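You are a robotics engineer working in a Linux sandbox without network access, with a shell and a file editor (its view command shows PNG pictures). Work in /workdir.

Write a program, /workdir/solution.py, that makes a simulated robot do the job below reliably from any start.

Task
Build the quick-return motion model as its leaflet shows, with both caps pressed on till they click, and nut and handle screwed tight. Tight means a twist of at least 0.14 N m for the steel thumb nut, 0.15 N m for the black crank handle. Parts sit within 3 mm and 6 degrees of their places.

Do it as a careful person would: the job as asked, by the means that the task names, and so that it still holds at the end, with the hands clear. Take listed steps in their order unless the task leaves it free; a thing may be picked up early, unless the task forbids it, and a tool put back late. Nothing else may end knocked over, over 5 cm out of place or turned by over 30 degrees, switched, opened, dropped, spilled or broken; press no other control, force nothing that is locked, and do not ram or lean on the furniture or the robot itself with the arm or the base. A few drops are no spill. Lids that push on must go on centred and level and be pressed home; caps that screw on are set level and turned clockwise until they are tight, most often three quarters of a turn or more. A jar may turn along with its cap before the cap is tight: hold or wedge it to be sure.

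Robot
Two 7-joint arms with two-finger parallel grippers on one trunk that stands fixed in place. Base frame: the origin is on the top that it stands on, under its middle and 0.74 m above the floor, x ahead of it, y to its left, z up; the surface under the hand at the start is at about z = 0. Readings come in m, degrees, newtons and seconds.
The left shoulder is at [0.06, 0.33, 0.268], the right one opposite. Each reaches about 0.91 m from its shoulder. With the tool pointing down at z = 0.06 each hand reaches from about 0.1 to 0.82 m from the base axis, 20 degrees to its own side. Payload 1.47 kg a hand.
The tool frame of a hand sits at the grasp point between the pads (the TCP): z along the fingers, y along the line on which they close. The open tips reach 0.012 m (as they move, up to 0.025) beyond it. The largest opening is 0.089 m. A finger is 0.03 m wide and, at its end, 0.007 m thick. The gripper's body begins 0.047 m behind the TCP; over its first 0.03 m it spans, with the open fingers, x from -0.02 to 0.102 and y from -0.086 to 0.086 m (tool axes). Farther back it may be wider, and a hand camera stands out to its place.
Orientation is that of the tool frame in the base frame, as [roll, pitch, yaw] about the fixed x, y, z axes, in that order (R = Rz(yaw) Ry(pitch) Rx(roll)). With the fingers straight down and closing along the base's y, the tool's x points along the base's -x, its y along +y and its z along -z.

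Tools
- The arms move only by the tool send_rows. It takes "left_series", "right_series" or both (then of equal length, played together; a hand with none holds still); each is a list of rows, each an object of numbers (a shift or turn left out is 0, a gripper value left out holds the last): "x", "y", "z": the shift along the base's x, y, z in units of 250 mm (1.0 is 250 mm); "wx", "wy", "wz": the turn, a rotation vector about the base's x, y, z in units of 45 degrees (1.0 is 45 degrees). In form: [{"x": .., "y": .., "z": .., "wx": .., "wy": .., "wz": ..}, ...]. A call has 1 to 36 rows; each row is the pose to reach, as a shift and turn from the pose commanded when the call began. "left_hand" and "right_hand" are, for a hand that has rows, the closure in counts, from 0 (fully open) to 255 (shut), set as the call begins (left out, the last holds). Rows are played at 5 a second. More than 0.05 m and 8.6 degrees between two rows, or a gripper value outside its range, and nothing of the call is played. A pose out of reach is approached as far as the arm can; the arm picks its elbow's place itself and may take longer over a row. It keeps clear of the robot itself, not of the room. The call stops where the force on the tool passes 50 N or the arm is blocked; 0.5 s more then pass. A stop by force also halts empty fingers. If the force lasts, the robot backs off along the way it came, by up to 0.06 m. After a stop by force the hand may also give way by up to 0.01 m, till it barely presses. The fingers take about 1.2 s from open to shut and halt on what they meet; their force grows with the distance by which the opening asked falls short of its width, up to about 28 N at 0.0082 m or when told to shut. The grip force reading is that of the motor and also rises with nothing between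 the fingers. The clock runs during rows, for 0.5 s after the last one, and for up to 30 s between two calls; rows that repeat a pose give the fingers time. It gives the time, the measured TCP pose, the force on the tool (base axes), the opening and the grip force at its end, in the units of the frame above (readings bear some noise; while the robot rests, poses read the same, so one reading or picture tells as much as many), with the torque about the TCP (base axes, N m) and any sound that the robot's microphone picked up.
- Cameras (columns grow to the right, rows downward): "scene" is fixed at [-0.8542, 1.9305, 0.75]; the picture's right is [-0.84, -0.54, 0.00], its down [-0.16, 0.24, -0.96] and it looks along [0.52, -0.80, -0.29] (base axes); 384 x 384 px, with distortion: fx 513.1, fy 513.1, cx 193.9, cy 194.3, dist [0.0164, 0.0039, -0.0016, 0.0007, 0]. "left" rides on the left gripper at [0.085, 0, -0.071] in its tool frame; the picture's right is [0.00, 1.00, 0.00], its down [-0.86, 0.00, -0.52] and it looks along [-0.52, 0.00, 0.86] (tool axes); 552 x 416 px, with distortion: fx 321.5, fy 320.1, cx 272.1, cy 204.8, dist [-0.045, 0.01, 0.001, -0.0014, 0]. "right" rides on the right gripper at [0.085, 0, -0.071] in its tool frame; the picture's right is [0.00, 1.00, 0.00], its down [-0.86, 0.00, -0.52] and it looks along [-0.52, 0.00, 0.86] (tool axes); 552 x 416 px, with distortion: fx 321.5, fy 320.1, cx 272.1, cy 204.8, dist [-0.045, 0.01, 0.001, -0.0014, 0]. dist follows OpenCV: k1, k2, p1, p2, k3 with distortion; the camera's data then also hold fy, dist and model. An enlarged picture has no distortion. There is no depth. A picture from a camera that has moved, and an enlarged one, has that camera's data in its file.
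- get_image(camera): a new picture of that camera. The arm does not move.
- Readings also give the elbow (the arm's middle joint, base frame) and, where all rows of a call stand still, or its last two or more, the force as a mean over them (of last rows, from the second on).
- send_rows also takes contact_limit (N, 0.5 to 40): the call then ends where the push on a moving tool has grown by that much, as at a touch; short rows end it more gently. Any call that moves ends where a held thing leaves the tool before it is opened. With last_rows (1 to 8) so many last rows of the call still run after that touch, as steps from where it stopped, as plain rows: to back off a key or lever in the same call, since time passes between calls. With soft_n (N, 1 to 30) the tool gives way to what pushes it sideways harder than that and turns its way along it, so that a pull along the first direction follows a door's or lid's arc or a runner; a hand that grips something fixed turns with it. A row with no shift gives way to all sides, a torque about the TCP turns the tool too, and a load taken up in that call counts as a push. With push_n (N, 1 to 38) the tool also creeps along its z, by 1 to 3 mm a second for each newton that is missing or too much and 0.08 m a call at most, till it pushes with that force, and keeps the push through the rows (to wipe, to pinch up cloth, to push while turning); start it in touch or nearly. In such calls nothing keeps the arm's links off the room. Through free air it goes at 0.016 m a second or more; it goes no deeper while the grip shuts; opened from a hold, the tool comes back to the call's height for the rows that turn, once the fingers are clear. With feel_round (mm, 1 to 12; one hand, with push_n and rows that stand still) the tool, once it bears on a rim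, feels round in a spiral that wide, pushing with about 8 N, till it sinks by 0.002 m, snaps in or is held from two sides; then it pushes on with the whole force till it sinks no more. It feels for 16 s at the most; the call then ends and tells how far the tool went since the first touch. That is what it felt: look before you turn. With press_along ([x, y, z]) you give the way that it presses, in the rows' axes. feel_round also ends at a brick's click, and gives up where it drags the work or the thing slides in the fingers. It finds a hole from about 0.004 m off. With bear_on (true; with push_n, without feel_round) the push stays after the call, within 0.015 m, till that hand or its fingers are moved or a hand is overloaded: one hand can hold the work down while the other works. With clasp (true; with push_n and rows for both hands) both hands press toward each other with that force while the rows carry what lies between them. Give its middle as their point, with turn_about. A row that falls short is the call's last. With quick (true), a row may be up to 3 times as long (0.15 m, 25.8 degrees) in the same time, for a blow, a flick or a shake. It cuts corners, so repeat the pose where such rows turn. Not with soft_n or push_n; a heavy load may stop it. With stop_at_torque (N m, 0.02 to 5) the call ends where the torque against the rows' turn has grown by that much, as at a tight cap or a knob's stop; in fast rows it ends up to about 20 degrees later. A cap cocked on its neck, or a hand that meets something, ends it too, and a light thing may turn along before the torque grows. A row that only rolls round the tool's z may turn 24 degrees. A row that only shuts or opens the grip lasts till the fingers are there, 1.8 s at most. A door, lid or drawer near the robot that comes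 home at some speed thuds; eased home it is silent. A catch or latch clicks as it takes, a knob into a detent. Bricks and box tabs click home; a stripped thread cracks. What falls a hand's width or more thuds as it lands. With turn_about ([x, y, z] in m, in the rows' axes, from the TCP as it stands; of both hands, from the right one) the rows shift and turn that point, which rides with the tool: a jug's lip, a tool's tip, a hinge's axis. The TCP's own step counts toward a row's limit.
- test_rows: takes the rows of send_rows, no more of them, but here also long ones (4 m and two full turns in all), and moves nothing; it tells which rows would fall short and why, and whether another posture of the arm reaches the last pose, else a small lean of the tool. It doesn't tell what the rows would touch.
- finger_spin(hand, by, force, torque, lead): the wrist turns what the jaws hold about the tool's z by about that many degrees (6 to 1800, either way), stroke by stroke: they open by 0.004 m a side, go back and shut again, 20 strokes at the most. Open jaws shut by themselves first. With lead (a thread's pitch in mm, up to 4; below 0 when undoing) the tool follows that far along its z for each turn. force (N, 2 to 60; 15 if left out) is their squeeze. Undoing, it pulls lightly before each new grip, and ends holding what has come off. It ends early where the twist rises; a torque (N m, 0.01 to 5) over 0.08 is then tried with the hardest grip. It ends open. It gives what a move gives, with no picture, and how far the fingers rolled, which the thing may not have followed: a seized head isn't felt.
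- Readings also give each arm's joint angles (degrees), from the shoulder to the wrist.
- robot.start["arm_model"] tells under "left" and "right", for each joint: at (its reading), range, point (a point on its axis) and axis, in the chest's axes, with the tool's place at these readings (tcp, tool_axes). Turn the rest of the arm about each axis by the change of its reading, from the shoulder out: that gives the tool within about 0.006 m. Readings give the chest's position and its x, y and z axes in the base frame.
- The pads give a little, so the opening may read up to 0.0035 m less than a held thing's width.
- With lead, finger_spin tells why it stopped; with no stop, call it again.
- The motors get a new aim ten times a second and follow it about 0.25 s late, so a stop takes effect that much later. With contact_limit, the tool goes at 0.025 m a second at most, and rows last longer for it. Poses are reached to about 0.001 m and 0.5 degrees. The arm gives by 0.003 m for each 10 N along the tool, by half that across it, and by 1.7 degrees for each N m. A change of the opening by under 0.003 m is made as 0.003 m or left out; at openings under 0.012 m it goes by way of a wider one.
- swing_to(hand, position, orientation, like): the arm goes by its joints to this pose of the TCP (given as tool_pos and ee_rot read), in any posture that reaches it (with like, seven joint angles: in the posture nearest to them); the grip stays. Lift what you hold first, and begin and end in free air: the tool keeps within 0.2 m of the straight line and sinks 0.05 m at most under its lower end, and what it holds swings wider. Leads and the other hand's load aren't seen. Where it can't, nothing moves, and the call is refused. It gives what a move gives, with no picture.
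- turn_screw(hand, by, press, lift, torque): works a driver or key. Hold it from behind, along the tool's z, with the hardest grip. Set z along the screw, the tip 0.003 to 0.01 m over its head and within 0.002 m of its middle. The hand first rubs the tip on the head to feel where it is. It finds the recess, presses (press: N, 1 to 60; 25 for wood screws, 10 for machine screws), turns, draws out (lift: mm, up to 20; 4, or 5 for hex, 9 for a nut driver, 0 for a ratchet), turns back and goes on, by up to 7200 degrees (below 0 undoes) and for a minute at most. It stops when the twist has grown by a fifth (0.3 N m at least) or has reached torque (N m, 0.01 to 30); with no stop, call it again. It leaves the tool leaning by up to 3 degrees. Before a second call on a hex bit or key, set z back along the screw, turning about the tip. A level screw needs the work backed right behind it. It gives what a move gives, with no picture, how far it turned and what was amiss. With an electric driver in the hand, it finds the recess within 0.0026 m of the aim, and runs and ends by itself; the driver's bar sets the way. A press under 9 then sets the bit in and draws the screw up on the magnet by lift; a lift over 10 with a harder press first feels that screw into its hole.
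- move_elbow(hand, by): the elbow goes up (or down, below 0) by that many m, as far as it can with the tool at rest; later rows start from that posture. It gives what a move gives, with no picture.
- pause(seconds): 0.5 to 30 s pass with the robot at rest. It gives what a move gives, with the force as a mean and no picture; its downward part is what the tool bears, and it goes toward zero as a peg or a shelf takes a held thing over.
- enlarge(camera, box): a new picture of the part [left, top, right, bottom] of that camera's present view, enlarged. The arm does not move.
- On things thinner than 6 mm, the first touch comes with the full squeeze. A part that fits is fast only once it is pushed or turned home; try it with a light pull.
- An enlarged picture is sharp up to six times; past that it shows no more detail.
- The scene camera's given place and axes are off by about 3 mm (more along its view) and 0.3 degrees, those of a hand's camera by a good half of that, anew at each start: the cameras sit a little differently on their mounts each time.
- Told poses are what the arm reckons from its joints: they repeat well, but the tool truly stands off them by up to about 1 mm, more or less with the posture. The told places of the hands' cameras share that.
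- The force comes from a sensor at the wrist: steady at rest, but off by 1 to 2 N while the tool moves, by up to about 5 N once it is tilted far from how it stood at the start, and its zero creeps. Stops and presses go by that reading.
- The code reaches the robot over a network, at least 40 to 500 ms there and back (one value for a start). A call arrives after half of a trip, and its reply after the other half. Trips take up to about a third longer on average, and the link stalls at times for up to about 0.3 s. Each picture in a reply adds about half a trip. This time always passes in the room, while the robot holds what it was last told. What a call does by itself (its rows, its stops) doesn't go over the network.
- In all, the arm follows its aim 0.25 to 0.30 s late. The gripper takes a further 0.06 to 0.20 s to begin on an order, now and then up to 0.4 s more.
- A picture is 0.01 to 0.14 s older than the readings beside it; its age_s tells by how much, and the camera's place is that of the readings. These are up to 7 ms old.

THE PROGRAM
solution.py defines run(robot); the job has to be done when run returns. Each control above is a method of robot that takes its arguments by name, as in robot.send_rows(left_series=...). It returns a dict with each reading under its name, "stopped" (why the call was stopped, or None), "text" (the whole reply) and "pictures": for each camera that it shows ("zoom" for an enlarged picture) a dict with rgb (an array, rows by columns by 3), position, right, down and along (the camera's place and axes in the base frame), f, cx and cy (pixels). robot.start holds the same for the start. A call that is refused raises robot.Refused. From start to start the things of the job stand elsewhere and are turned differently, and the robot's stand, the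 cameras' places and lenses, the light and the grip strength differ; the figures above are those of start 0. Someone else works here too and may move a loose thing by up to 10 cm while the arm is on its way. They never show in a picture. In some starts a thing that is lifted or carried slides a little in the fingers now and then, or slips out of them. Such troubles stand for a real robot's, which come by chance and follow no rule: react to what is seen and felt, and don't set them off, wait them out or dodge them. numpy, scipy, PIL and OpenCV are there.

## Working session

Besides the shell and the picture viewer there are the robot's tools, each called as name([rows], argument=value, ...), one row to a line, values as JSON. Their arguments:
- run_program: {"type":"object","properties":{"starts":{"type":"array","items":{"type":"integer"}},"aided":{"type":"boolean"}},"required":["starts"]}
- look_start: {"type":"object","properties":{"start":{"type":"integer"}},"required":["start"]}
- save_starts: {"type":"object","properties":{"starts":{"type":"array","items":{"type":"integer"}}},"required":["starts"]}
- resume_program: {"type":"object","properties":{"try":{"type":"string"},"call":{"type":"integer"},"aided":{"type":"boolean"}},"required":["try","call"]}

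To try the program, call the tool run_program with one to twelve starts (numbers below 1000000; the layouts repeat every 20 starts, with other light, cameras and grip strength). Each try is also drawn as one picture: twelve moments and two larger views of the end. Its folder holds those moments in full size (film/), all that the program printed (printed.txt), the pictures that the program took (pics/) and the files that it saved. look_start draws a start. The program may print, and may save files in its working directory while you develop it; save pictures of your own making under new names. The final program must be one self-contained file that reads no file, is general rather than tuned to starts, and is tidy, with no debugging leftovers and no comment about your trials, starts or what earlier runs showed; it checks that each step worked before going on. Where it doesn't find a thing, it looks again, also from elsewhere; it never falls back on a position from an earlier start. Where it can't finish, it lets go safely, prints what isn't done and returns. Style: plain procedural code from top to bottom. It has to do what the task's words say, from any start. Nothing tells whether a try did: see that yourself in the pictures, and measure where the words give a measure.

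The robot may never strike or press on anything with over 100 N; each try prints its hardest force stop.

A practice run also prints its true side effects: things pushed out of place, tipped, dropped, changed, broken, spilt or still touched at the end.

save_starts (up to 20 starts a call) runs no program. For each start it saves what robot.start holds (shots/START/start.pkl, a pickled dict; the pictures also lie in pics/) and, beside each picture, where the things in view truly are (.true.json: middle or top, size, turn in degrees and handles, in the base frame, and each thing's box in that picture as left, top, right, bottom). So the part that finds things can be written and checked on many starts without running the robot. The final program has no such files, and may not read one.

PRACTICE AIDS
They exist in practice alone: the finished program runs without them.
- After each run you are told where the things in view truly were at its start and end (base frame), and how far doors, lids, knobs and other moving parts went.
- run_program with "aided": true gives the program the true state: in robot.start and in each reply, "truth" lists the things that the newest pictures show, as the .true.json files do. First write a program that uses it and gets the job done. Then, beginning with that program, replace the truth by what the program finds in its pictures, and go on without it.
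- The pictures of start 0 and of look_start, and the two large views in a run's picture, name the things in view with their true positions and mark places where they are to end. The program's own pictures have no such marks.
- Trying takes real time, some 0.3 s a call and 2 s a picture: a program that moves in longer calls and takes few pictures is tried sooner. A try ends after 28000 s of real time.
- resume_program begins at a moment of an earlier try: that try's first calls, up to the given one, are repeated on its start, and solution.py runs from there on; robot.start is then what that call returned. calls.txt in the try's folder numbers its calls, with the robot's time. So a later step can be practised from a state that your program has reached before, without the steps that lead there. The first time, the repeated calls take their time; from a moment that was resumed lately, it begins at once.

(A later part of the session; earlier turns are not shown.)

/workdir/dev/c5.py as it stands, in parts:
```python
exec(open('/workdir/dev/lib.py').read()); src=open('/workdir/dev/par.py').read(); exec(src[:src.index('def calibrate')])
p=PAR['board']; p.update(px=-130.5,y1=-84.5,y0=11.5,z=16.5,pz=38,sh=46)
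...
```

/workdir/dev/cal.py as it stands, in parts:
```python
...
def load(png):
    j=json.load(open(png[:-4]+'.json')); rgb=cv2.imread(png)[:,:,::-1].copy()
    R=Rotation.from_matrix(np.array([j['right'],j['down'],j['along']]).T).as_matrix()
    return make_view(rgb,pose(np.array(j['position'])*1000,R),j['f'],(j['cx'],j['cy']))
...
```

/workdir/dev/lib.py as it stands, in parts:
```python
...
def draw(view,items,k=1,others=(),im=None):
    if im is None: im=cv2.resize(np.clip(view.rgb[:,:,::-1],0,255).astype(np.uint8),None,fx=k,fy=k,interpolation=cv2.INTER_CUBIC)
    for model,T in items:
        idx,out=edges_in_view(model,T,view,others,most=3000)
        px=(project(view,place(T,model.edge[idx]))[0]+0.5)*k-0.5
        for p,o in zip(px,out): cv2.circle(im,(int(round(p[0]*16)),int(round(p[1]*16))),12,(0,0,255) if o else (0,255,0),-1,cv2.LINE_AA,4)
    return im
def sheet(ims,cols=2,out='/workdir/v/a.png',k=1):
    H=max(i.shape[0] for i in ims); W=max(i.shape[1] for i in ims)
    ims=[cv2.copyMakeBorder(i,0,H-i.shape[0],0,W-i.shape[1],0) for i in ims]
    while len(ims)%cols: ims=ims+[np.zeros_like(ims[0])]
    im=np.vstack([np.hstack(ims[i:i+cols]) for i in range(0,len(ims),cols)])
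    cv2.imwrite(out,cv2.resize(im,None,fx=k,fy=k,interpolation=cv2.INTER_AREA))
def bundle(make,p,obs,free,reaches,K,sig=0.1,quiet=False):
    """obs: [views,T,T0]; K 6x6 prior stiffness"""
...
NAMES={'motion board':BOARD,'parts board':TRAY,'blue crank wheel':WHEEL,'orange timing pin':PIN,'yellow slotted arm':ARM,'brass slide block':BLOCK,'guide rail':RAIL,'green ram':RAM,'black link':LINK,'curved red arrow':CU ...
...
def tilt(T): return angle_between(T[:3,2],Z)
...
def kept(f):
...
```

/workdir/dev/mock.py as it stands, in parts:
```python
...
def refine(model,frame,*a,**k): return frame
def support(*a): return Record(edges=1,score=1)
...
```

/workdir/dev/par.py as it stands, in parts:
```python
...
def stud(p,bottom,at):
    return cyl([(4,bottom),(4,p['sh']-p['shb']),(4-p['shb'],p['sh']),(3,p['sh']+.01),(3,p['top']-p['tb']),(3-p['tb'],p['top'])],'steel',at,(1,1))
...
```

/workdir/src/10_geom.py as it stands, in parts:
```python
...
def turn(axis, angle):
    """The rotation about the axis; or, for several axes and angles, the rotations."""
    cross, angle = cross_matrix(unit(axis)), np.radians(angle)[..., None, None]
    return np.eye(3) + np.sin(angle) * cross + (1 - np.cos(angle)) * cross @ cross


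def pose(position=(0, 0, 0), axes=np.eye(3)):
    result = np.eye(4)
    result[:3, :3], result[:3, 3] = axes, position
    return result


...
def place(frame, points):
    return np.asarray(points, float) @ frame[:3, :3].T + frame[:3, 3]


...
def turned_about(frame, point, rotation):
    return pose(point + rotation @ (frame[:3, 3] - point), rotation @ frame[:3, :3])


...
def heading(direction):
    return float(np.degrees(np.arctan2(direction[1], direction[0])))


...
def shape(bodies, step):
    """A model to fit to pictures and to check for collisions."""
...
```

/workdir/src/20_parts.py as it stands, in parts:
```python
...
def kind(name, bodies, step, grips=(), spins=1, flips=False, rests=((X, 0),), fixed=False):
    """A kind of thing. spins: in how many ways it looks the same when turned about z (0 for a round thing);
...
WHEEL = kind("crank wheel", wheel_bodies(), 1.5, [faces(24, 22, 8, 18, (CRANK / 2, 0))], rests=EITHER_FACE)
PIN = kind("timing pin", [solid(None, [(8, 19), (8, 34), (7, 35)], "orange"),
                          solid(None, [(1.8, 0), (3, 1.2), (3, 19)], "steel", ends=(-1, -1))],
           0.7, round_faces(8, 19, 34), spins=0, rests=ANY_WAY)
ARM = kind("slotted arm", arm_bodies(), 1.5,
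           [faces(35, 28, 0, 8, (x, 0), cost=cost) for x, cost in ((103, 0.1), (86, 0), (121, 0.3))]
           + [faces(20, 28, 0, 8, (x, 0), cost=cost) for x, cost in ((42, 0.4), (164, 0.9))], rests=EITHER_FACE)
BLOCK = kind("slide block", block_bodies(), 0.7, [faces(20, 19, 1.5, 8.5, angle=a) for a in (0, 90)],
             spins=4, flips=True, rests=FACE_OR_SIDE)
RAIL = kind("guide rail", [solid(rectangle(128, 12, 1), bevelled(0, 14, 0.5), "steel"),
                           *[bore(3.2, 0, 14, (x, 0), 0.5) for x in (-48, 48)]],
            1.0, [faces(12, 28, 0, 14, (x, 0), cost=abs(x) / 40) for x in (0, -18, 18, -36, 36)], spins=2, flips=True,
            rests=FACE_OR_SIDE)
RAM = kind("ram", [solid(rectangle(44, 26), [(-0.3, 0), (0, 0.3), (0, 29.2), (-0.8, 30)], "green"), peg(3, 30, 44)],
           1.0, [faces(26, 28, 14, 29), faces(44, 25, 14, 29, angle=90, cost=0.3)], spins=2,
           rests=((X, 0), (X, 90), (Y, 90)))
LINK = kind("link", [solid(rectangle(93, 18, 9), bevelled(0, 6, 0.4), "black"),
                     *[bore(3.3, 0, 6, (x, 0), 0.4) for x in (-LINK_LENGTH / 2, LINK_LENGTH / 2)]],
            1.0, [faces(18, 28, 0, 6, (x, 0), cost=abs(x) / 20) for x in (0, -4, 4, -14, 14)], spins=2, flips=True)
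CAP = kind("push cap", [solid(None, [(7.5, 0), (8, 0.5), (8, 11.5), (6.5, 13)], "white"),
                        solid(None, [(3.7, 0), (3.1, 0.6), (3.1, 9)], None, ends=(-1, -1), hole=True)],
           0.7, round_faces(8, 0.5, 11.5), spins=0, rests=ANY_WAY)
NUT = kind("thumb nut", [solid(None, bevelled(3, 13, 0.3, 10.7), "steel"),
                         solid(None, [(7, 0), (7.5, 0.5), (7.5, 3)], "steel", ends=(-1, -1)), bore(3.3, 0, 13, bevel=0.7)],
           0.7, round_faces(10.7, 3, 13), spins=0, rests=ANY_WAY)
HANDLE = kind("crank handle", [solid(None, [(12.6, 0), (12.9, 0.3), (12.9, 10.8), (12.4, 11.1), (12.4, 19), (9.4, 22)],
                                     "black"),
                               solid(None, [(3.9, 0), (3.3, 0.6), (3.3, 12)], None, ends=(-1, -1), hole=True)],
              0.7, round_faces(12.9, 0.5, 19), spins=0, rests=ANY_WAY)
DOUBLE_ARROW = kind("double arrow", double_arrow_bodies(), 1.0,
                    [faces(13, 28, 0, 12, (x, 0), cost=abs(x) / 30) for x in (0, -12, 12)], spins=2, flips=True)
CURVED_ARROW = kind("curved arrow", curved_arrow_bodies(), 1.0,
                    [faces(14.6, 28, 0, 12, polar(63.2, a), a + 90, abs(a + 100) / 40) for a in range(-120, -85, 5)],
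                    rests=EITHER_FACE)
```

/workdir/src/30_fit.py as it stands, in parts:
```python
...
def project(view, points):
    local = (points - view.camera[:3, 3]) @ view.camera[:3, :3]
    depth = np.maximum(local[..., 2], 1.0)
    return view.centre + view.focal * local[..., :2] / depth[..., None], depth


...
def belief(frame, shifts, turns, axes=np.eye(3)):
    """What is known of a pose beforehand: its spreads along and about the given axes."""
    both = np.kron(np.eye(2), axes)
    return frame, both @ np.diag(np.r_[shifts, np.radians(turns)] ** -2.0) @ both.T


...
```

```bash
cd /workdir; cat dev/lib.py; cat dev/par.py; cat dev/ed.py dev/show.py dev/insp.sh; ls runs; ls runs/018_start6
```

```text
import glob,pickle,json,sys,time
for f in sorted(glob.glob('/workdir/src/*.py')): exec(compile(open(f).read(),f,'exec'))
def start_of(s): return pickle.load(open(f'/workdir/shots/{s}/start.pkl','rb'))
def truth_of(s):
    seen={}
    for c in ['scene','left','right']:
        for t in json.load(open(f'/workdir/shots/{s%20}/pics/000_{c}.true.json'))['things']: seen[(t['name'],tuple(t['centre']))]=t
    return list(seen.values())
np.set_printoptions(precision=2,suppress=True,linewidth=200)
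def draw(view,items,k=1,others=(),im=None):
    if im is None: im=cv2.resize(np.clip(view.rgb[:,:,::-1],0,255).astype(np.uint8),None,fx=k,fy=k,interpolation=cv2.INTER_CUBIC)
    for model,T in items:
        idx,out=edges_in_view(model,T,view,others,most=3000)
        px=(project(view,place(T,model.edge[idx]))[0]+0.5)*k-0.5
        for p,o in zip(px,out): cv2.circle(im,(int(round(p[0]*16)),int(round(p[1]*16))),12,(0,0,255) if o else (0,255,0),-1,cv2.LINE_AA,4)
    return im
def sheet(ims,cols=2,out='/workdir/v/a.png',k=1):
    H=max(i.shape[0] for i in ims); W=max(i.shape[1] for i in ims)
    ims=[cv2.copyMakeBorder(i,0,H-i.shape[0],0,W-i.shape[1],0) for i in ims]
    while len(ims)%cols: ims=ims+[np.zeros_like(ims[0])]
    im=np.vstack([np.hstack(ims[i:i+cols]) for i in range(0,len(ims),cols)])
    cv2.imwrite(out,cv2.resize(im,None,fx=k,fy=k,interpolation=cv2.INTER_AREA))
def bundle(make,p,obs,free,reaches,K,sig=0.1,quiet=False):
    """obs: [views,T,T0]; K 6x6 prior stiffness"""
    p0=dict(p)
    for reach in reaches:
        m=make(p); D=[]; key=lambda m: np.c_[m.edge,4*m.face_a,4*m.face_b]
        for k in free:
            q=dict(p); q[k]+=0.05; m2=make(q); d,i=cKDTree(key(m2)).query(key(m))
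            dd=m2.edge[i]-m.edge; dd-=m2.tangent[i]*(dd*m2.tangent[i]).sum(1,keepdims=True); dd/=0.05
            dd[np.linalg.norm(dd,axis=1)>2.2]=0; D.append(dd)
        D=np.array(D).reshape(len(free),len(m.edge),3); n=len(free); N=n+6*len(obs); H=np.zeros((N,N)); g=np.zeros(N); blocks=[]
        for j,(vs,T,T0) in enumerate(obs):
            c=place(T,m.centre); s=n+6*j; cols=np.r_[:n,s:s+6]
            for v in vs:
                idx,out=edges_in_view(m,T,v,most=3000)
                if len(idx)<5: continue
                r=match_edges(m,T,v,idx,reach)
                blocks.append((cols,np.c_[np.einsum('kmi,mi->mk',D[:,idx]@T[:3,:3].T,r.direction),r.direction,np.cross(r.points-c,r.direction)],r.miss,r.clear*np.minimum(r.length,1)))
            H[s:s+6,s:s+6]+=K; g[s:s+6]+=K@np.r_[place(T0,m.centre)-c,Rotation.from_matrix(T0[:3,:3]@T[:3,:3].T).as_rotvec()]
        for i,k in enumerate(free): H[i,i]+=sig; g[i]+=sig*(p0[k]-p[k])
        st=np.zeros(N)
        for so in (.6,.35,.25):
            A=H.copy(); b=g.copy()
            for cols,J,ms,ws in blocks:
                w=ws/(1+((ms-J@st[cols])/(so*reach))**2)**2; A[np.ix_(cols,cols)]+=J.T*w@J; b[cols]+=J.T*w@ms
            st=np.linalg.solve(A,b)
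        for i,k in enumerate(free): p[k]+=st[i]
        for j,o in enumerate(obs):
            s=st[n+6*j:][:6]; o[1]=shifted(turned_about(o[1],place(o[1],m.centre),Rotation.from_rotvec(s[3:]).as_matrix()),s[:3])
    print(' '.join(f'{k}={p[k]:.2f}' for k in free))
    return make(p)
def survey_of(s):
    d=pickle.load(open(f'/workdir/data/survey{s}.pkl','rb')); M=pickle.load(open('/workdir/data/mounts.pkl','rb')); st=start_of(0)
    cell=Record(hands=[new_hand(n,st) for n in ('left','right')]); take_readings(cell,st); vs=[]
    for h in cell.hands: h.tool=pose((0,0,-5000))
    for v in d['views']:
        h=cell.hands[v['hand']=='right']; rgb=v['rgb'].astype(np.float32); h.tool=v['tool']; h.mount=M[s,h.name]
        w=make_view(rgb,camera_of(h,h.tool),v['focal'],v['centre'],cv2.erode((rgb.sum(2)>3).astype(np.uint8),np.ones((13,13)),borderValue=0))
        h.width=OPEN; w.distance=420; blank_out_robot(cell,h,w); h.tool=pose((0,0,-5000)); w.hand=h.name; w.y=v['y']; vs.append(w)
    return vs,d['truth']
NAMES={'motion board':BOARD,'parts board':TRAY,'blue crank wheel':WHEEL,'orange timing pin':PIN,'yellow slotted arm':ARM,'brass slide block':BLOCK,'guide rail':RAIL,'green ram':RAM,'black link':LINK,'curved red arrow':CURVED_ARROW,'double red arrow':DOUBLE_ARROW,'white push cap':CAP,'steel thumb nut':NUT,'black crank handle':HANDLE}
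def balanced(s):
    vs,ts=survey_of(s)
    for h in ('left','right'):
        px=np.vstack([v.rgb[::8,::8][v.free[::8,::8]>0] for v in vs if v.hand==h][:1])+5; w=px[:,0]/px[:,2]
        k=(w>np.percentile(w,45))&(w<np.percentile(w,90)); g=np.median(px[k]/px[k][:,1:2],0)/(1.02,1,0.97)
        for v in vs:
            if v.hand==h: v.rgb/=g.astype(np.float32)
    return vs,ts
def tilt(T): return angle_between(T[:3,2],Z)
KINDS={k.name:k for k in list(NAMES.values())+[REST,HOLDER]}
def kept(f):
    d=pickle.load(open(glob.glob(f)[0],'rb')); vs=[]
    for v in d['views']:
        w=make_view((cv2.imdecode(v['jpg'],1)/0.7).astype(np.float16),v['camera'],v['focal'],v['centre'],cv2.imdecode(v['free'],0)); w.distance=v['distance']; vs.append(w)
    d['views']=vs
    if 'state' in d:
        cell=new_cell(Record(start=start_of(0))); cell.things=[Record(kind=KINDS[n],pose=p,placed=q) for n,p,q in d['state']]; cell.board=[t for t in cell.things if t.kind is BOARD][0]; d['cell']=cell
    return Record(**d)
def cyl(profile,colour,at=(0,0),ends=(-1,1)): return solid(None,profile,colour,at,ends)
def stud(p,bottom,at):
    return cyl([(4,bottom),(4,p['sh']-p['shb']),(4-p['shb'],p['sh']),(3,p['sh']+.01),(3,p['top']-p['tb']),(3-p['tb'],p['top'])],'steel',at,(1,1))
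def wheel(p): return [cyl(bevelled(0,p['t'],p['b'],44),'blue'),
    solid(rectangle(p['bl']+p['bw'],p['bw'],p['bw']/2),[(0,p['t']),(0,p['h']-p['bb']),(-p['bb'],p['h'])],'blue',(p['bx'],0),(1,1)),
    stud(p,p['h'],(p['r'],0)),bore(p['hr'],0,p['h'],(0,0),p['hb']),bore(p['tr'],0,p['t'],(-p['tx'],0),p['hb'])]
def pin(p): return [cyl([(8,p['a']),(8,p['top']-p['b']),(8-p['b'],p['top'])],'orange'),cyl([(p['r']-p['c'],0),(p['r'],p['c']),(p['r'],p['a'])],'steel',ends=(-1,-1))]
def arm(p):
    w,W,r=p['w']/2,p['W']/2,p['r']
    up=np.vstack([arc((p['L'],0),w,0,90,7),[(p['b'],w)],arc((p['b']-r,W-r),r,0,90,5),arc((p['a']+r,W-r),r,90,180,5),[(p['a'],w)],arc((0,0),w,90,180,7)])
    o=np.vstack([up,(up*[1,-1])[-2:0:-1]])
    return [solid(o,bevelled(0,p['t'],p['bv']),'yellow'),peg(3,p['t'],p['top'],(p['L'],0)),bore(p['hr'],0,p['t'],(0,0),p['bv']),
       solid(rectangle(p['sb']-p['sa'],p['sw']),bevelled(0,p['t'],-p['bv']),None,((p['sa']+p['sb'])/2,0),hole=True)]
def block(p):
    s,b,i,c=p['s'],p['b'],p['i'],p['c']; h=p['h']
    return [solid(rectangle(20,20),[(-i-c,0),(-i,c),(-i,s),(-b,s+.01),(0,s+b),(0,h-s-b),(-b,h-s-.01),(-i,h-s),(-i,h-c),(-i-c,h)],'brass'),bore(p['hr'],0,h,(0,0),p['hb'])]
def rail(p): return [solid(rectangle(p['L'],p['w'],p['r']),bevelled(0,p['h'],p['b']),'steel')]+[bore(p['hr'],0,p['h'],(x,0),p['hb']) for x in (-p['x'],p['x'])]
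def ram(p): return [solid(rectangle(44,p['w']),[(-p['c'],0),(0,p['c']),(0,p['h']-p['b']),(-p['b'],p['h'])],'green'),peg(3,p['h'],p['top'])]
def link(p): return [solid(rectangle(p['L'],p['w'],p['w']/2),bevelled(0,p['h'],p['b']),'black')]+[bore(p['hr'],0,p['h'],(x,0),p['hb']) for x in (-p['x'],p['x'])]
def cap(p): return [cyl([(8-p['c'],0),(8,p['c']),(8,p['h']-p['b']),(8-p['b'],p['h'])],'white'),
    solid(None,[(p['hr']+p['hb'],0),(p['hr'],p['hb']),(p['hr'],9)],None,ends=(-1,-1),hole=True)]
def nut(p): return [cyl([(p['r']-.3,p['a']),(p['r'],p['a']+.3),(p['r'],p['h']-p['b']),(p['r']-p['b'],p['h'])],'steel'),cyl([(p['cr']-p['cb'],0),(p['cr'],p['cb']),(p['cr'],p['a'])],'steel',ends=(-1,-1)),bore(p['hr'],0,p['h'],(0,0),p['hb'])]
def handle(p): return [cyl([(p['r0']-.3,0),(p['r0'],.3),(p['r0'],p['a']),(p['r1'],p['a']+.3),(p['r1'],p['h']-p['bz']),(p['r1']-p['b'],p['h'])],'black')]
def double(p):
    up=np.array([(p['L'],0),(p['a'],p['W']),(p['a'],p['w']),(-p['a'],p['w']),(-p['a'],p['W'])])
    return [solid(np.vstack([up,-up]),bevelled(0,p['h'],p['b']),'red')]+[bore(p['hr'],0,p['h'],(x,0),p['hb']) for x in (-p['x'],p['x'])]
def curved(p):
    R,w,W=p['R'],p['w'],p['W']; pol=lambda r,a: arc((0,0),r,a,a,1)
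    o=np.vstack([arc((0,0),R+w,p['a0'],p['a1'],16),pol(R+W,p['a1']),pol(p['Rt'],p['at']),pol(R-W,p['a1']),arc((0,0),R-w,p['a1'],p['a0'],16)])
    return [solid(o,bevelled(0,p['h'],p['b']),'red')]+[bore(p['hr'],0,p['h'],pol(R,a)[0],p['hb']) for a in (p['h0'],p['h1'])]
def board(p):
    z=p['z']; A=(p['ax'],p['ay']); Pv=(p['px'],p['py'])
    pegs=[(p['x0'],p['y0']),(p['x1'],p['y0']),(p['x0'],p['y1']),(p['x1'],p['y1']),(p['x2'],p['y2']),(p['x2'],p['y3'])]
    return [solid(rectangle(p['L'],p['W'],p['cr']),[(0,0),(0,z-p['b']),(-p['b'],z)],'white'),
      cyl([(p['wr'],z),(p['wr'],p['wz'])],'black',A,(1,1)),peg(4,p['wz'],p['az'],A),
      cyl([(p['pr'],z),(p['pr'],p['pz']-p['pb']),(p['pr']-p['pb'],p['pz'])],'black',Pv,(1,1)),stud(p,p['pz'],Pv),
      solid(None,[(p['hr'],z-10),(p['hr'],z-p['hb']),(p['hr']+p['hb'],z)],None,(p['hx'],p['hy']),(1,1),True)]+\
      [peg(3,z,p['rz'],a) for a in pegs[:4]]+[peg(p['r2'],z,p['qz'],a) for a in pegs[4:]+[(p['cx0'],p['cy0']),(p['cx1'],p['cy1'])]]
PAR=dict(
 wheel=dict(t=8,b=.4,bl=22,bw=24,bx=11,h=17,bb=.3,sh=27,shb=.5,top=38,tb=1,r=22,hr=4.3,hb=.3,tr=3.3,tx=33),
 pin=dict(a=19,top=35,b=1,r=3,c=1),
 arm=dict(w=18,W=35,r=6,L=207,a=64,b=146,t=8,bv=.4,top=23,hr=4.3,sa=70,sb=140,sw=21),
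 block=dict(s=1,b=.4,i=1,c=.3,h=10,hr=4.3,hb=.3),
 rail=dict(L=128,w=12,r=1,h=14,b=.5,hr=3.3,hb=.5,x=49),
 ram=dict(w=26,c=.3,h=30,b=.8,top=44),
 link=dict(L=93,w=18,h=6,b=.4,hr=3.4,hb=.4,x=37.5),
 cap=dict(c=.5,h=13,b=1.5,hr=3.2,hb=.6),
 nut=dict(r=10.8,a=3,h=13,b=.3,cr=8,cb=.5,hr=3.2,hb=.7),
 handle=dict(r0=12.8,a=11,r1=12.5,h=22,bz=3,b=3),
 double=dict(L=54,a=34,W=14,w=6.5,h=12,b=.3,hr=2.9,hb=.3,x=22),
 curved=dict(R=64,w=6.5,W=14,a0=-135,a1=-72,Rt=64,at=-52,h=12,b=.3,hr=2.9,hb=.3,h0=-126,h1=-80),
 board=dict(L=316,W=212,cr=4,z=17,b=.6,ax=-30.5,ay=32,px=-134,py=32,wr=12,wz=20,az=36,pr=13,pz=37,pb=.3,sh=45,shb=.5,top=56,tb=1,hr=3.3,hb=.3,hx=-30.5,hy=-1,
    x0=65,x1=104,y0=12,y1=-86,x2=136,y2=-15,y3=-59,rz=28,r2=2.5,qz=26,cx0=-68,cy0=-20,cx1=-20,cy1=-31))
STEP=dict(wheel=1.5,arm=1.5,board=1.5,rail=1,double=1,curved=1,link=1,ram=1)
def mk(n,p=None): return shape(globals()[n](p or PAR[n]),STEP.get(n,0.7))
def calibrate(n,obs,free,reaches=(1.5,1,.6,.4,.3,.3),sig=0.7):
    """obs: list of [view,T]; each pose is tied to its first value along the line of sight"""
    p=PAR[n]; p0=dict(p); T0=[o[1].copy() for o in obs]
    for reach in reaches:
        m=mk(n); D=[]
        key=lambda m: np.c_[m.edge,4*m.face_a,4*m.face_b]
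        for k in free:
            q=dict(p); q[k]+=0.05; m2=mk(n,q); d,i=cKDTree(key(m2)).query(key(m))
            dd=m2.edge[i]-m.edge; dd-=m2.tangent[i]*(dd*m2.tangent[i]).sum(1,keepdims=True); dd/=0.05
            dd[np.linalg.norm(dd,axis=1)>2.2]=0; D.append(dd)
        D=np.array(D); N=len(free)+6*len(obs); rows=[];ms=[];ws=[]
        H=np.zeros((N,N)); g=np.zeros(N)
        for j,(v,T) in enumerate(obs):
            idx,out=edges_in_view(m,T,v,most=3000); r=match_edges(m,T,v,idx,reach); c=place(T,m.centre)
            J=np.zeros((len(idx),N)); J[:,:len(free)]=np.einsum('kmi,mi->mk',D[:,idx]@T[:3,:3].T,r.direction)
            s=len(free)+6*j; J[:,s:s+6]=np.c_[r.direction,np.cross(r.points-c,r.direction)]
            rows.append(J); ms.append(r.miss); ws.append(r.clear*np.minimum(r.length,1))
            K=np.diag([0.02,.02,.3,30,30,1]); H[s:s+6,s:s+6]+=K
            g[s:s+6]+=K@np.r_[place(T0[j],m.centre)-c,Rotation.from_matrix(T0[j][:3,:3]@T[:3,:3].T).as_rotvec()]
        J=np.vstack(rows); ms=np.concatenate(ms); ws=np.concatenate(ws); st=np.zeros(N)
        for i,k in enumerate(free): H[i,i]+=0.1; g[i]+=0.1*(p0[k]-p[k])
        for so in (.6,.35,.25):
            w=ws/(1+((ms-J@st)/(so*reach))**2)**2; st=np.linalg.solve(J.T*w@J+H,J.T*w@ms+g)
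        for i,k in enumerate(free): p[k]+=st[i]
        for j,o in enumerate(obs):
            s=st[len(free)+6*j:][:6]; o[1]=shifted(turned_about(o[1],place(o[1],m.centre),Rotation.from_rotvec(s[3:]).as_matrix()),s[:3])
    print(n,' '.join(f'{k}={p[k]:.2f}' for k in free))
    m=mk(n)
    for v,T in obs: print('   ',place(T,m.centre).round(1),Rotation.from_matrix(T[:3,:3]).as_euler('xyz',degrees=True).round(1))
    return [draw(v,[(m,T)],1.5) if 0 else draw(v,[(m,T)],2)[:832,:1104] for v,T in obs]
def init(n,files,c,R):
    m=mk(n); obs=[]
    for f in files:
        v=load(f); T=pose(np.array(c)-R@m.centre,R)
        T=refine(m,T,[v],[4,3,2,1.5,1],prior=(T,np.diag([.05,.05,5,3e3,3e3,10]))); obs.append([v,T])
    return obs
def sheet(ims,cols=2,out='/workdir/v/a.png',k=1):
    ims=[cv2.copyMakeBorder(i,0,max(0,ims[0].shape[0]-i.shape[0]),0,max(0,ims[0].shape[1]-i.shape[1]),0)[:ims[0].shape[0],:ims[0].shape[1]] for i in ims]
    while len(ims)%cols: ims=ims+[np.zeros_like(ims[0])]
    im=np.vstack([np.hstack(ims[i:i+cols]) for i in range(0,len(ims),cols)])
    cv2.imwrite(out,cv2.resize(im,None,fx=k,fy=k,interpolation=cv2.INTER_AREA))
def sub(f,a,b):
    f='/workdir/'+(f if '/' in f else __import__('glob').glob('/workdir/src/%s*'%f)[0][9:]); s=open(f).read(); assert s.count(a)==1,(f,s.count(a),a); open(f,'w').write(s.replace(a,b))
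def redef(f,name,new):
    import re
    f='/workdir/'+(f if '/' in f else __import__('glob').glob('/workdir/src/%s*'%f)[0][9:]); s=open(f).read()
    m=re.search(r'^def %s\(.*?(?=\n\n\n\S|\n*\Z)'%name,s,re.S|re.M); assert m,name
    open(f,'w').write(s[:m.start()]+new.strip('\n')+s[m.end():])
import sys,cv2,numpy as np,glob
# show.py run pattern... : stacks overlays
fs=[f for p in sys.argv[2:] for f in sorted(glob.glob(glob.glob('/workdir/runs/%s*'%sys.argv[1])[0]+'/'+p+'*') if '/' in p else sorted(glob.glob(glob.glob('/workdir/runs/%s'%sys.argv[1])[0]+'/s*'+p+'*.jpg')))]
ims=[cv2.imread(f) for f in fs]; rows=[[]]; W=1300
for f,i in zip(fs,ims):
    if i.shape[1]>W: i=cv2.resize(i,None,fx=W/i.shape[1],fy=W/i.shape[1],interpolation=cv2.INTER_AREA)
    cv2.putText(i,f.split('/')[-1][:22],(4,16),0,0.5,(255,0,255),1)
    if sum(j.shape[1] for j in rows[-1])+i.shape[1]>W: rows.append([])
    rows[-1].append(i)
out=[]
for r in rows:
    H=max(i.shape[0] for i in r); r=np.hstack([cv2.copyMakeBorder(i,0,H-i.shape[0],0,0,0) for i in r]); out.append(cv2.copyMakeBorder(r,0,0,0,W-r.shape[1],0))
cv2.imwrite('/workdir/v/a.png',np.vstack(out)); print(len(fs),np.vstack(out).shape)
for d in "$@"; do echo $d; python3 - $d/log.txt <<'P'
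import sys,re
for l in open(sys.argv[1]):
    m=re.search(r'inspect .* (True|False) .* s([\d.]+) err \[(.*)\] tilt (\d+)/(\d+)',l)
    if m:
        e=max(abs(float(x)) for x in m[3].split()); a,b=int(m[4]),int(m[5])
        if re.search('rail|block|link|double',l): a,b=min(a,180-a),min(b,180-b)
        if m[1]=='True' and float(m[2])>0.45 and e<(8 if 'curved' in l else 2.1) and abs(a-b)<6: continue
    if 'stock' not in l: print(l[10:150].rstrip())
P
done
002_start1
003_start0
004_start0
005_start0
006_start0
007_start0
007_start1
007_start11
007_start17
008_start0
009_start20
009_start32
010_start20
010_start32
011_start20
012_start20
013_start20
013_start21
013_start22
013_start23
013_start24
013_start25
013_start26
013_start27
013_start28
013_start29
014_start30
014_start31
014_start32
014_start33
014_start34
014_start35
014_start36
014_start37
014_start38
014_start39
015_start15
016_start15
017_start0
017_start1
017_start2
017_start3
017_start4
017_start5
018_start10
018_start11
018_start12
018_start6
018_start7
018_start8
018_start9
calls.txt
film
film.png
final.pkl
k0036_survey.pkl
k0042_insp_crank_wheel.pkl
k0052_insp_slotted_arm.pkl
k0056_insp_ram.pkl
k0062_insp_double_arrow.pkl
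k0066_insp_curved_arrow.pkl
k0070_insp_timing_pin.pkl
k0074_insp_slide_block.pkl
k0078_insp_link.pkl
k0084_insp_guide_rail.pkl
k0090_insp_guide_rail.pkl
k0094_insp_crank_handle.pkl
k0098_insp_push_cap.pkl
k0102_insp_push_cap.pkl
k0106_insp_thumb_nut.pkl
log.txt
pics
printed.txt
s0042_insp_crank_wheel.jpg
s0052_insp_slotted_arm.jpg
s0056_insp_ram.jpg
s0062_insp_double_arrow.jpg
s0066_insp_curved_arrow.jpg
s0070_insp_timing_pin.jpg
s0074_insp_slide_block.jpg
s0078_insp_link.jpg
s0084_insp_guide_rail.jpg
s0090_insp_guide_rail.jpg
s0094_insp_crank_handle.jpg
s0098_insp_push_cap.jpg
s0102_insp_push_cap.jpg
s0106_insp_thumb_nut.jpg
solution.py
```

```bash
cd /workdir; python3 -c "
import json
for t in json.load(open('data/truth15.json')): print(t)
"; ls data dev; free -m; nproc
```

```text
{'name': 'motion board', 'centre': [0.279, -0.1, 0.028], 'size': [0.316, 0.212, 0.056], 'yaw': -90.0, 'tilt': 0, 'foot_top_z': [0.0, 0.056]}
{'name': 'blue crank wheel', 'centre': [0.247, 0.252, 0.027], 'size': [0.088, 0.088, 0.038], 'yaw': 112.0, 'tilt': 0, 'foot_top_z': [0.008, 0.046]}
{'name': 'orange timing pin', 'centre': [0.489, 0.318, 0.026], 'size': [0.016, 0.016, 0.035], 'yaw': -77.0, 'tilt': 0, 'foot_top_z': [0.008, 0.043]}
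{'name': 'yellow slotted arm', 'centre': [0.4, 0.393, 0.02], 'size': [0.225, 0.035, 0.023], 'yaw': -3.0, 'tilt': 0, 'foot_top_z': [0.008, 0.031]}
{'name': 'brass slide block', 'centre': [0.461, 0.248, 0.013], 'size': [0.02, 0.02, 0.01], 'yaw': -139.0, 'tilt': 0, 'foot_top_z': [0.008, 0.018]}
{'name': 'guide rail', 'centre': [0.239, -0.396, 0.015], 'size': [0.012, 0.128, 0.014], 'yaw': 79.0, 'tilt': 0, 'foot_top_z': [0.008, 0.022]}
{'name': 'guide rail', 'centre': [0.396, -0.364, 0.015], 'size': [0.012, 0.128, 0.014], 'yaw': 4.0, 'tilt': 0, 'foot_top_z': [0.008, 0.022]}
{'name': 'green ram', 'centre': [0.342, -0.36, 0.03], 'size': [0.026, 0.044, 0.044], 'yaw': 82.0, 'tilt': 0, 'foot_top_z': [0.008, 0.052]}
{'name': 'black link', 'centre': [0.265, -0.486, 0.021], 'size': [0.093, 0.018, 0.006], 'yaw': 1.0, 'tilt': 0, 'foot_top_z': [0.018, 0.024]}
{'name': 'curved red arrow', 'centre': [0.355, -0.544, 0.012], 'size': [0.094, 0.033, 0.012], 'yaw': -160.0, 'tilt': 16, 'foot_top_z': [-0.002, 0.026]}
{'name': 'double red arrow', 'centre': [0.477, -0.437, 0.014], 'size': [0.028, 0.108, 0.012], 'yaw': 62.0, 'tilt': 0, 'foot_top_z': [0.008, 0.02]}
{'name': 'white push cap', 'centre': [0.459, 0.173, 0.015], 'size': [0.016, 0.016, 0.013], 'yaw': -93.0, 'tilt': 0, 'foot_top_z': [0.008, 0.021]}
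{'name': 'white push cap', 'centre': [0.336, 0.338, 0.015], 'size': [0.016, 0.016, 0.013], 'yaw': -116.0, 'tilt': 0, 'foot_top_z': [0.008, 0.021]}
{'name': 'steel thumb nut', 'centre': [0.337, 0.274, 0.015], 'size': [0.022, 0.022, 0.013], 'yaw': -15.0, 'tilt': 0, 'foot_top_z': [0.008, 0.021]}
{'name': 'black crank handle', 'centre': [0.405, 0.176, 0.019], 'size': [0.026, 0.026, 0.022], 'yaw': 168.0, 'tilt': 0, 'foot_top_z': [0.008, 0.03]}
{'name': 'motion model leaflet', 'centre': [0.626, -0.09, 0.133], 'size': [0.42, 0.193, 0.265], 'yaw': -90.0, 'tilt': 0, 'foot_top_z': [0.0, 0.265]}
{'name': 'parts board', 'centre': [0.349, 0.273, 0.014], 'size': [0.26, 0.32, 0.027], 'yaw': -93.0, 'tilt': 0, 'foot_top_z': [0.0, 0.027]}
{'name': 'parts board', 'centre': [0.349, -0.407, 0.009], 'size': [0.26, 0.32, 0.018], 'yaw': -89.0, 'tilt': 0, 'foot_top_z': [0.0, 0.018]}
data:
found20.pkl
found21.pkl
found22.pkl
found23.pkl
found24.pkl
found25.pkl
found26.pkl
found27.pkl
found28.pkl
found29.pkl
found30.pkl
found31.pkl
found32.pkl
found33.pkl
found34.pkl
found35.pkl
found36.pkl
found37.pkl
found38.pkl
found39.pkl
mounts.pkl
survey20.pkl
survey21.pkl
survey22.pkl
survey23.pkl
survey24.pkl
survey25.pkl
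survey26.pkl
survey27.pkl
survey28.pkl
survey29.pkl
survey30.pkl
survey31.pkl
survey32.pkl
survey33.pkl
survey34.pkl
survey35.pkl
survey36.pkl
survey37.pkl
survey38.pkl
survey39.pkl
truth0.json
truth1.json
truth10.json
truth11.json
truth12.json
truth13.json
truth14.json
truth15.json
truth16.json
truth17.json
truth18.json
truth19.json
truth2.json
truth3.json
truth4.json
truth5.json
truth6.json
truth7.json
truth8.json
truth9.json

dev:
all3.sh
base.py
build.sh
c1.py
c2.py
c3.py
c4.py
c5.py
c6.py
c7.py
cal.py
conf.py
d1.py
d2.py
d3.py
d4.py
d5.py
ed.py
grid.py
i1.py
i2.py
insp.sh
lib.py
m.py
mock.py
p1.py
p2.py
par.py
show.py
t_acc.py
t_common.py
t_log.py
t_survey.py
v1.py
               total        used        free      shared  buff/cache   available
Mem:            3984         339        3672          13         193        3645
Swap:              0           0           0
2
```

```bash
cd /workdir; cat > dev/c8.py <<'E'
exec(open('/workdir/dev/lib.py').read())
fs=sorted(glob.glob('/workdir/runs/018_*/k*insp_slotted_arm.pkl'))
ims=[]
for f in fs[:3]:
    d=kept(f); t=[t for t in d.truth if 'slotted' in t['name']][0]
    print(f,t['centre'],t['yaw'],t['tilt'],heading(d.pose[:3,0]),place(d.pose,ARM.model.centre),[v.rgb.shape for v in d.views])
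    v=d.views[0]; ims.append(draw(v,[(ARM.model,d.pose)],1))
sheet(ims,1)
E
python3 dev/c8.py
```

```text
/workdir/runs/018_start10/k0052_insp_slotted_arm.pkl [0.514, 0.269, 0.022] -3.0 5 177.34225668159746 [514.74 268.57  21.34] [(808, 1078, 3), (808, 1077, 3)]
/workdir/runs/018_start11/k0052_insp_slotted_arm.pkl [0.247, 0.285, 0.02] 16.0 0 16.215300622016787 [247.29 284.97  19.24] [(808, 1078, 3), (808, 1077, 3)]
/workdir/runs/018_start12/k0053_insp_slotted_arm.pkl [0.219, 0.587, 0.025] 176.0 9 176.3663250264372 [221.14 587.54  23.44] [(417, 1079, 3), (807, 1075, 3)]
```

View /workdir/v/a.png

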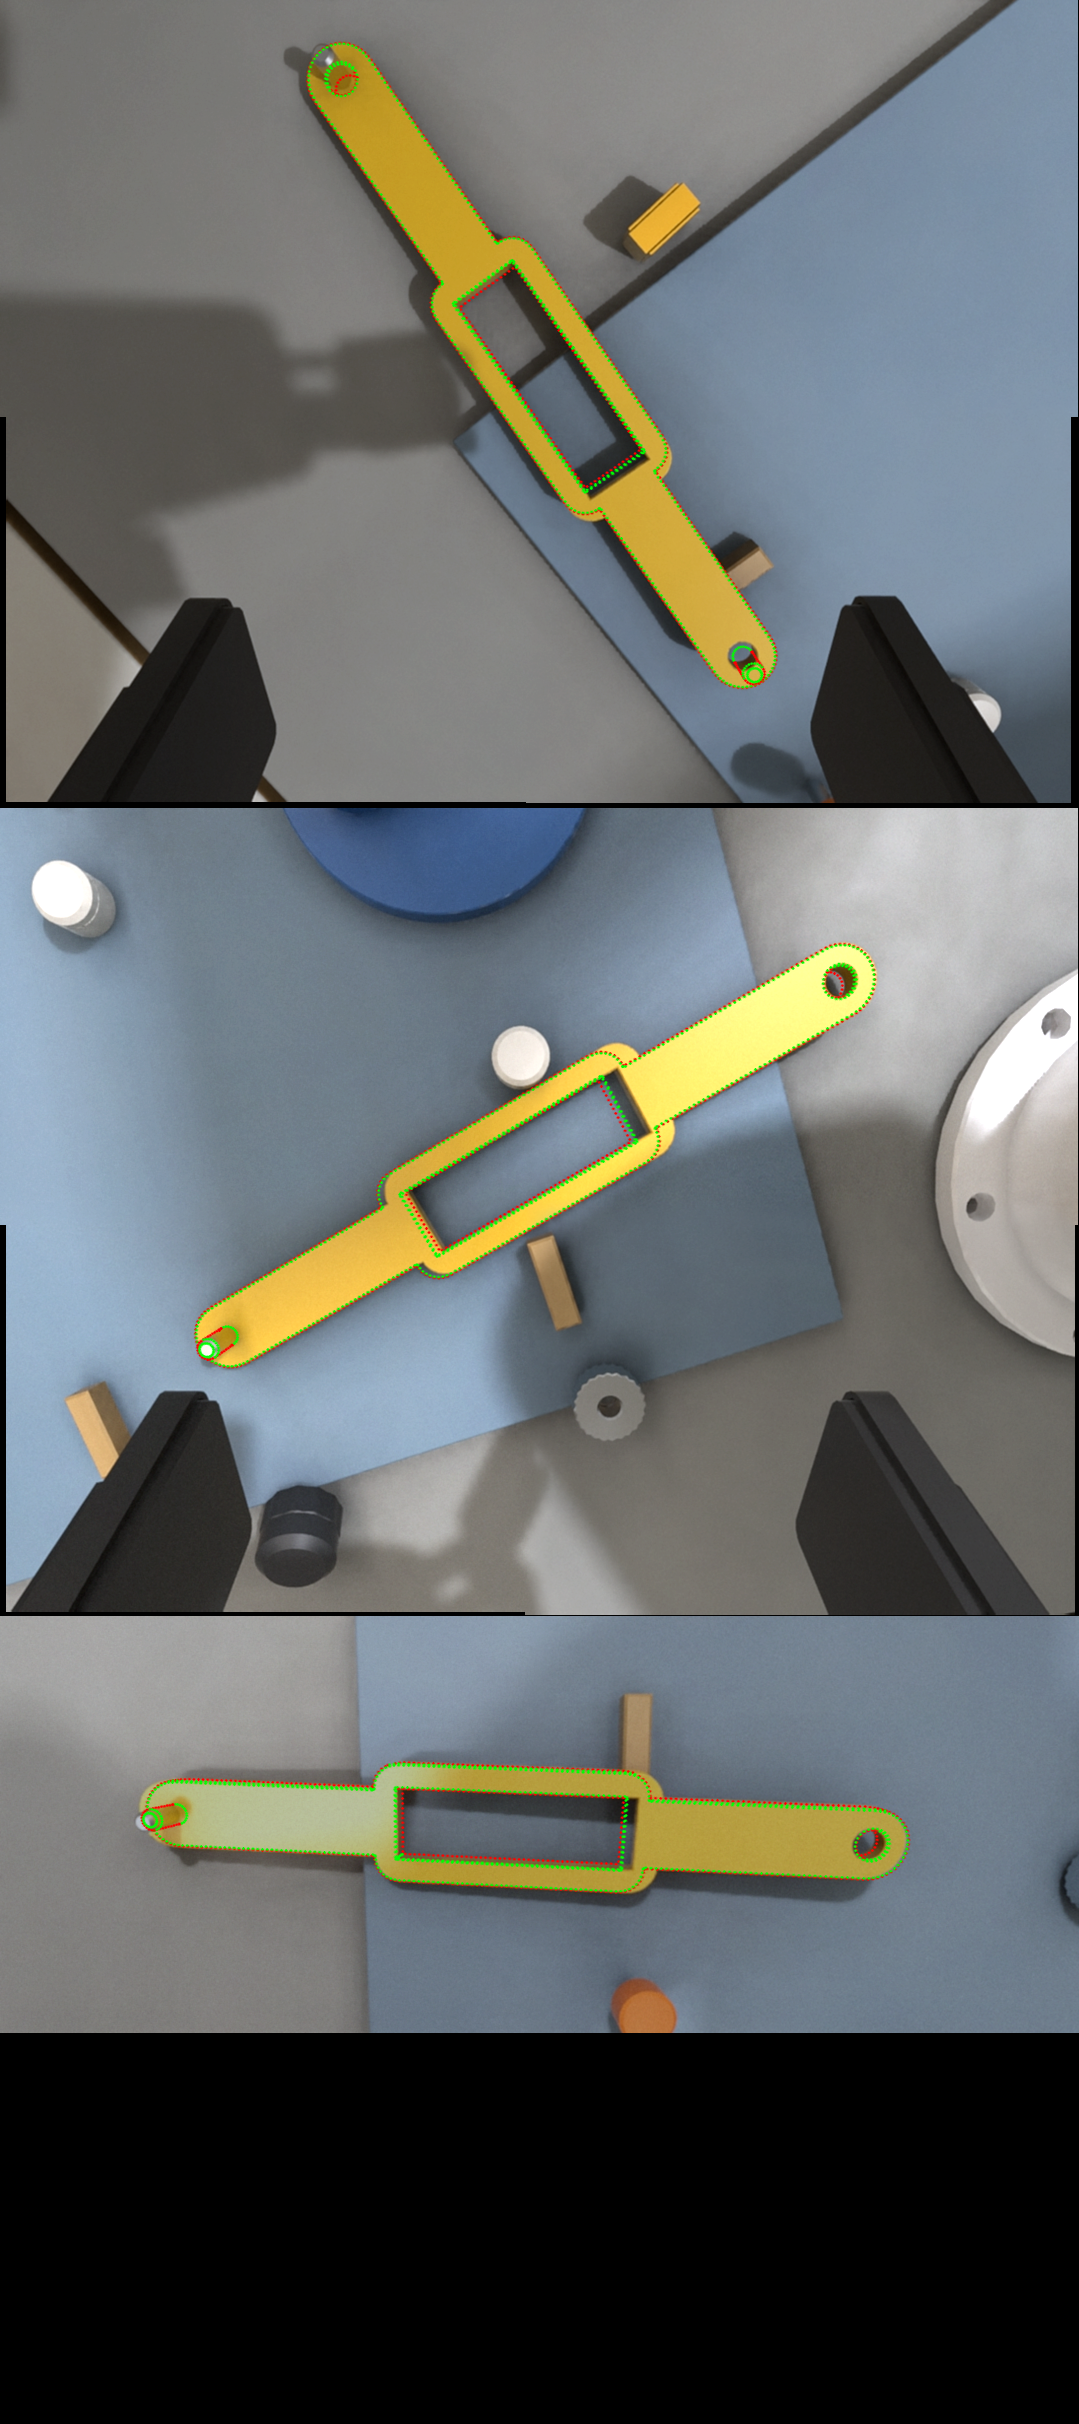

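```bash
cd /workdir; cat > dev/c9.py <<'E'
exec(open('/workdir/dev/lib.py').read())
sh=sheet
exec(open('/workdir/dev/par.py').read().split("PAR=dict(")[0].replace('def stud(','def stud2(').replace('stud(p','stud2(p'))
PAR=dict(
 wheel=dict(t=8,b=.4,bl=22,bw=24,bx=11,h=18,bb=.3,sh=28,shb=.5,top=38,tb=1,r=22,hr=4.25,hb=.3,tr=3.25,tx=33),
 pin=dict(a=19,top=35,b=1,r=3,c=1.2),
 arm=dict(w=20,W=35,r=7,L=205,a=60,b=141,t=8,bv=.4,top=23,hr=4.25,sa=67,sb=134,sw=20.8),
 block=dict(s=1.3,b=.4,i=1,c=.3,h=10,hr=4.28,hb=.3),
 rail=dict(L=128,w=12,r=1,h=14,b=.5,hr=3.2,hb=.5,x=48),
 ram=dict(w=26,c=.3,h=30,b=.8,top=44),
 link=dict(L=93,w=18,h=6,b=.4,hr=3.3,hb=.4,x=37.5),
 cap=dict(c=.5,h=13,b=1.5,hr=3.1,hb=.6),
 nut=dict(r=10.7,a=3,h=13,b=.3,cr=7.5,cb=.5,hr=3.3,hb=.7),
 handle=dict(r0=12.9,a=10.8,r1=12.4,h=22,bz=3,b=3),
 double=dict(L=54,a=32,W=14,w=6.5,h=12,b=.3,hr=2.8,hb=.3,x=22),
 curved=dict(R=64,w=6.5,W=14.2,a0=-135,a1=-68.7,Rt=66.3,at=-47.3,h=12,b=.3,hr=2.8,hb=.3,h0=-125,h1=-80))
STEP=dict(wheel=1.5,arm=1.5,board=1.5,rail=1,double=1,curved=1,link=1,ram=1)
K=dict(wheel=WHEEL,pin=PIN,arm=ARM,block=BLOCK,rail=RAIL,ram=RAM,link=LINK,cap=CAP,nut=NUT,handle=HANDLE,double=DOUBLE_ARROW,curved=CURVED_ARROW)
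n=sys.argv[1]; free=sys.argv[2].split(','); kind=K[n]; make=lambda p: shape(globals()[n](p),STEP.get(n,.7)); p=PAR[n]
obs=[]
for f in sorted(glob.glob('/workdir/runs/01[789]_*/k*insp_%s.pkl'%kind.name.replace(' ','_'))):
    d=kept(f); c=place(d.pose,kind.model.centre); tr=[t for t in d.truth if NAMES.get(t['name']) is kind]
    if not tr or len(d.views)<2: continue
    t=min(tr,key=lambda t:np.linalg.norm(np.array(t['centre'])*1000-c)); T=d.pose
    if np.linalg.norm(np.array(t['centre'])*1000-c)>(8 if n=='curved' else 3.5): continue
    if n=='arm' and np.cos(np.radians(heading(T[:3,0])-t['yaw']))<0: T=T@turned_about(np.eye(4),kind.model.centre,turn(Z,180))
    if not kind.flips and abs(tilt(T)-t['tilt'])>10: continue
    m=make(p); T=refine(m,T,d.views,(2,1,.5),prior=belief(T,(3,3,2),(3,3,3)))
    obs.append([d.views,T,T.copy(),np.array(t['centre'])*1000])
    if len(obs)>=14: break
o=[x[:3] for x in obs]; print(len(o))
for rep in range(2): m=bundle(make,p,o,free,(1.5,1,.6,.4,.3) if rep==0 else (.3,.25,.25),np.diag([.01,.01,.3,1,1,1]))
print('e',np.array([support(m,x[1],x[0]).edges for x in o]))
E=np.array([place(a[1],m.centre)-b[3] for a,b in zip(o,obs)]); print('err mean',E.mean(0),'sd',E.std(0))
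ims=[]
for vs,T,_ in o[:2]:
    for v in vs:
        px=project(v,place(T,m.edge))[0]; k=min(3,620/(np.ptp(px,axis=0).max()+30)); im=draw(v,[(m,T)],k); lo=np.maximum((px.min(0)-15)*k,0).astype(int); hi=((px.max(0)+15)*k).astype(int); ims.append(im[lo[1]:hi[1],lo[0]:hi[0]])
sh(ims,2)
E
time python3 dev/c9.py arm w,W,r,L,a,b,t,top,hr,sa,sb,sw
```

```text
13
w=20.43 W=35.33 r=7.92 L=204.84 a=57.75 b=142.01 t=7.19 top=22.40 hr=4.02 sa=66.12 sb=134.57 sw=20.68
w=20.44 W=35.34 r=7.96 L=204.83 a=57.71 b=142.04 t=7.20 top=22.47 hr=4.01 sa=66.07 sb=134.57 sw=20.77
e [0.59 0.67 0.65 0.6  0.66 0.5  0.67 0.66 0.57 0.51 0.62 0.64 0.56]
err mean [ 0.27  0.18 -0.04] sd [0.58 0.39 0.79]
real	0m5.030s
user	0m4.856s
sys	0m0.470s
```

```bash
cd /workdir; for a in "wheel t,bl,bw,bx,h,sh,top,r,hr,tr,tx" "pin a,b" "block s,i,h,hr" "rail L,w,h,hr,x,b" "ram w,h,top,b" "link L,w,h,hr,x" "cap h,b" "nut r,a,h,hr,cr" "handle r0,a,r1,h,bz,b" "double L,a,W,w,h,hr,x" "curved w,W,a0,a1,Rt,at,h,hr,h0,h1"; do echo $a; python3 dev/c9.py $a | tail -3; cp v/a.png v/cal_${a%% *}.png; done
```

```text
wheel t,bl,bw,bx,h,sh,top,r,hr,tr,tx
t=8.06 bl=22.06 bw=23.90 bx=11.02 h=17.69 sh=27.80 top=38.22 r=22.01 hr=4.19 tr=3.31 tx=33.00
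e [0.59 0.58 0.65 0.63 0.62 0.49 0.59 0.62 0.64 0.69 0.63 0.55 0.67]
err mean [-0.21  0.15 -0.34] sd [0.6  0.47 0.54]
pin a,b
a=18.98 b=1.01
e [0.75 0.8  0.75 0.75 0.83 0.64 0.79 0.79 0.71 0.62 0.75 0.67 0.77]
err mean [ 0.01  0.34 -0.57] sd [0.49 0.48 0.47]
block s,i,h,hr
s=1.00 i=0.86 h=10.16 hr=4.23
e [0.55 0.61 0.64 0.6  0.66 0.   0.61 0.67 0.61 0.67 0.64 0.65 0.67]
err mean [ 0.14  0.31 -0.31] sd [0.45 0.4  0.51]
rail L,w,h,hr,x,b
L=126.99 w=11.01 h=14.03 hr=3.29 x=48.05 b=-0.03
e [0.69 0.75 0.55 0.55 0.65 0.75 0.62 0.69 0.74 0.56 0.67 0.73 0.64 0.64]
err mean [-0.12 -0.02 -0.78] sd [0.76 0.45 0.87]
ram w,h,top,b
w=26.04 h=28.89 top=44.67 b=-0.00
e [0.71 0.63 0.75 0.56 0.7  0.66 0.74 0.57 0.64 0.64 0.62 0.68 0.75]
err mean [-0.05  0.29 -0.64] sd [0.33 0.4  0.55]
link L,w,h,hr,x
L=93.20 w=18.15 h=5.85 hr=3.36 x=37.51
e [0.   0.   0.7  0.6  0.67 0.71 0.66 0.71 0.67 0.66 0.67 0.6  0.68]
err mean [0.18 0.16 0.04] sd [0.41 0.37 0.67]
cap h,b
h=13.12 b=1.51
e [0.62 0.69 0.61 0.64 0.55 0.58 0.66 0.7  0.75 0.72 0.79 0.54 0.77 0.8 ]
err mean [-0.01  0.04 -0.38] sd [0.31 0.51 0.5 ]
nut r,a,h,hr,cr
r=10.61 a=2.95 h=13.09 hr=3.26 cr=7.50
e [0.63 0.52 0.59 0.47 0.65 0.6  0.54 0.54 0.54 0.52 0.6  0.49 0.62]
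err mean [-0.07  0.15 -0.54] sd [0.53 0.48 0.57]
handle r0,a,r1,h,bz,b
r0=12.89 a=10.87 r1=12.33 h=22.33 bz=3.36 b=2.94
e [0.69 0.73 0.75 0.51 0.74 0.72 0.71 0.55 0.66 0.6  0.69 0.64 0.64]
err mean [-0.13  0.12 -0.14] sd [0.39 0.43 0.32]
double L,a,W,w,h,hr,x
L=54.05 a=31.94 W=14.05 w=6.53 h=11.82 hr=2.77 x=22.00
e [0.79 0.76 0.78 0.56 0.74 0.75 0.76 0.79 0.81 0.74 0.73 0.77 0.69]
err mean [ 0.2   0.29 -0.  ] sd [0.46 0.4  1.09]
curved w,W,a0,a1,Rt,at,h,hr,h0,h1
w=6.61 W=14.10 a0=-134.75 a1=-68.80 Rt=66.06 at=-47.72 h=11.74 hr=2.77 h0=-124.77 h1=-79.76
e [0.77 0.66 0.73 0.7  0.79 0.74 0.71 0.76 0.77 0.7  0.71 0.73 0.75]
err mean [-0.    0.07 -0.25] sd [0.55 0.72 0.65]Traceback (most recent call last):
  File "/workdir/dev/c9.py", line 39, in <module>
    sh(ims,2)
    ~~^^^^^^^
  File "<string>", line 22, in sheet
cv2.error: OpenCV(4.12.0) :-1: error: (-5:Bad argument) in function 'resize'
> Overload resolution failed:
>  - src data type = object is not supported
>  - Expected Ptr<cv::UMat> for argument 'src'
```

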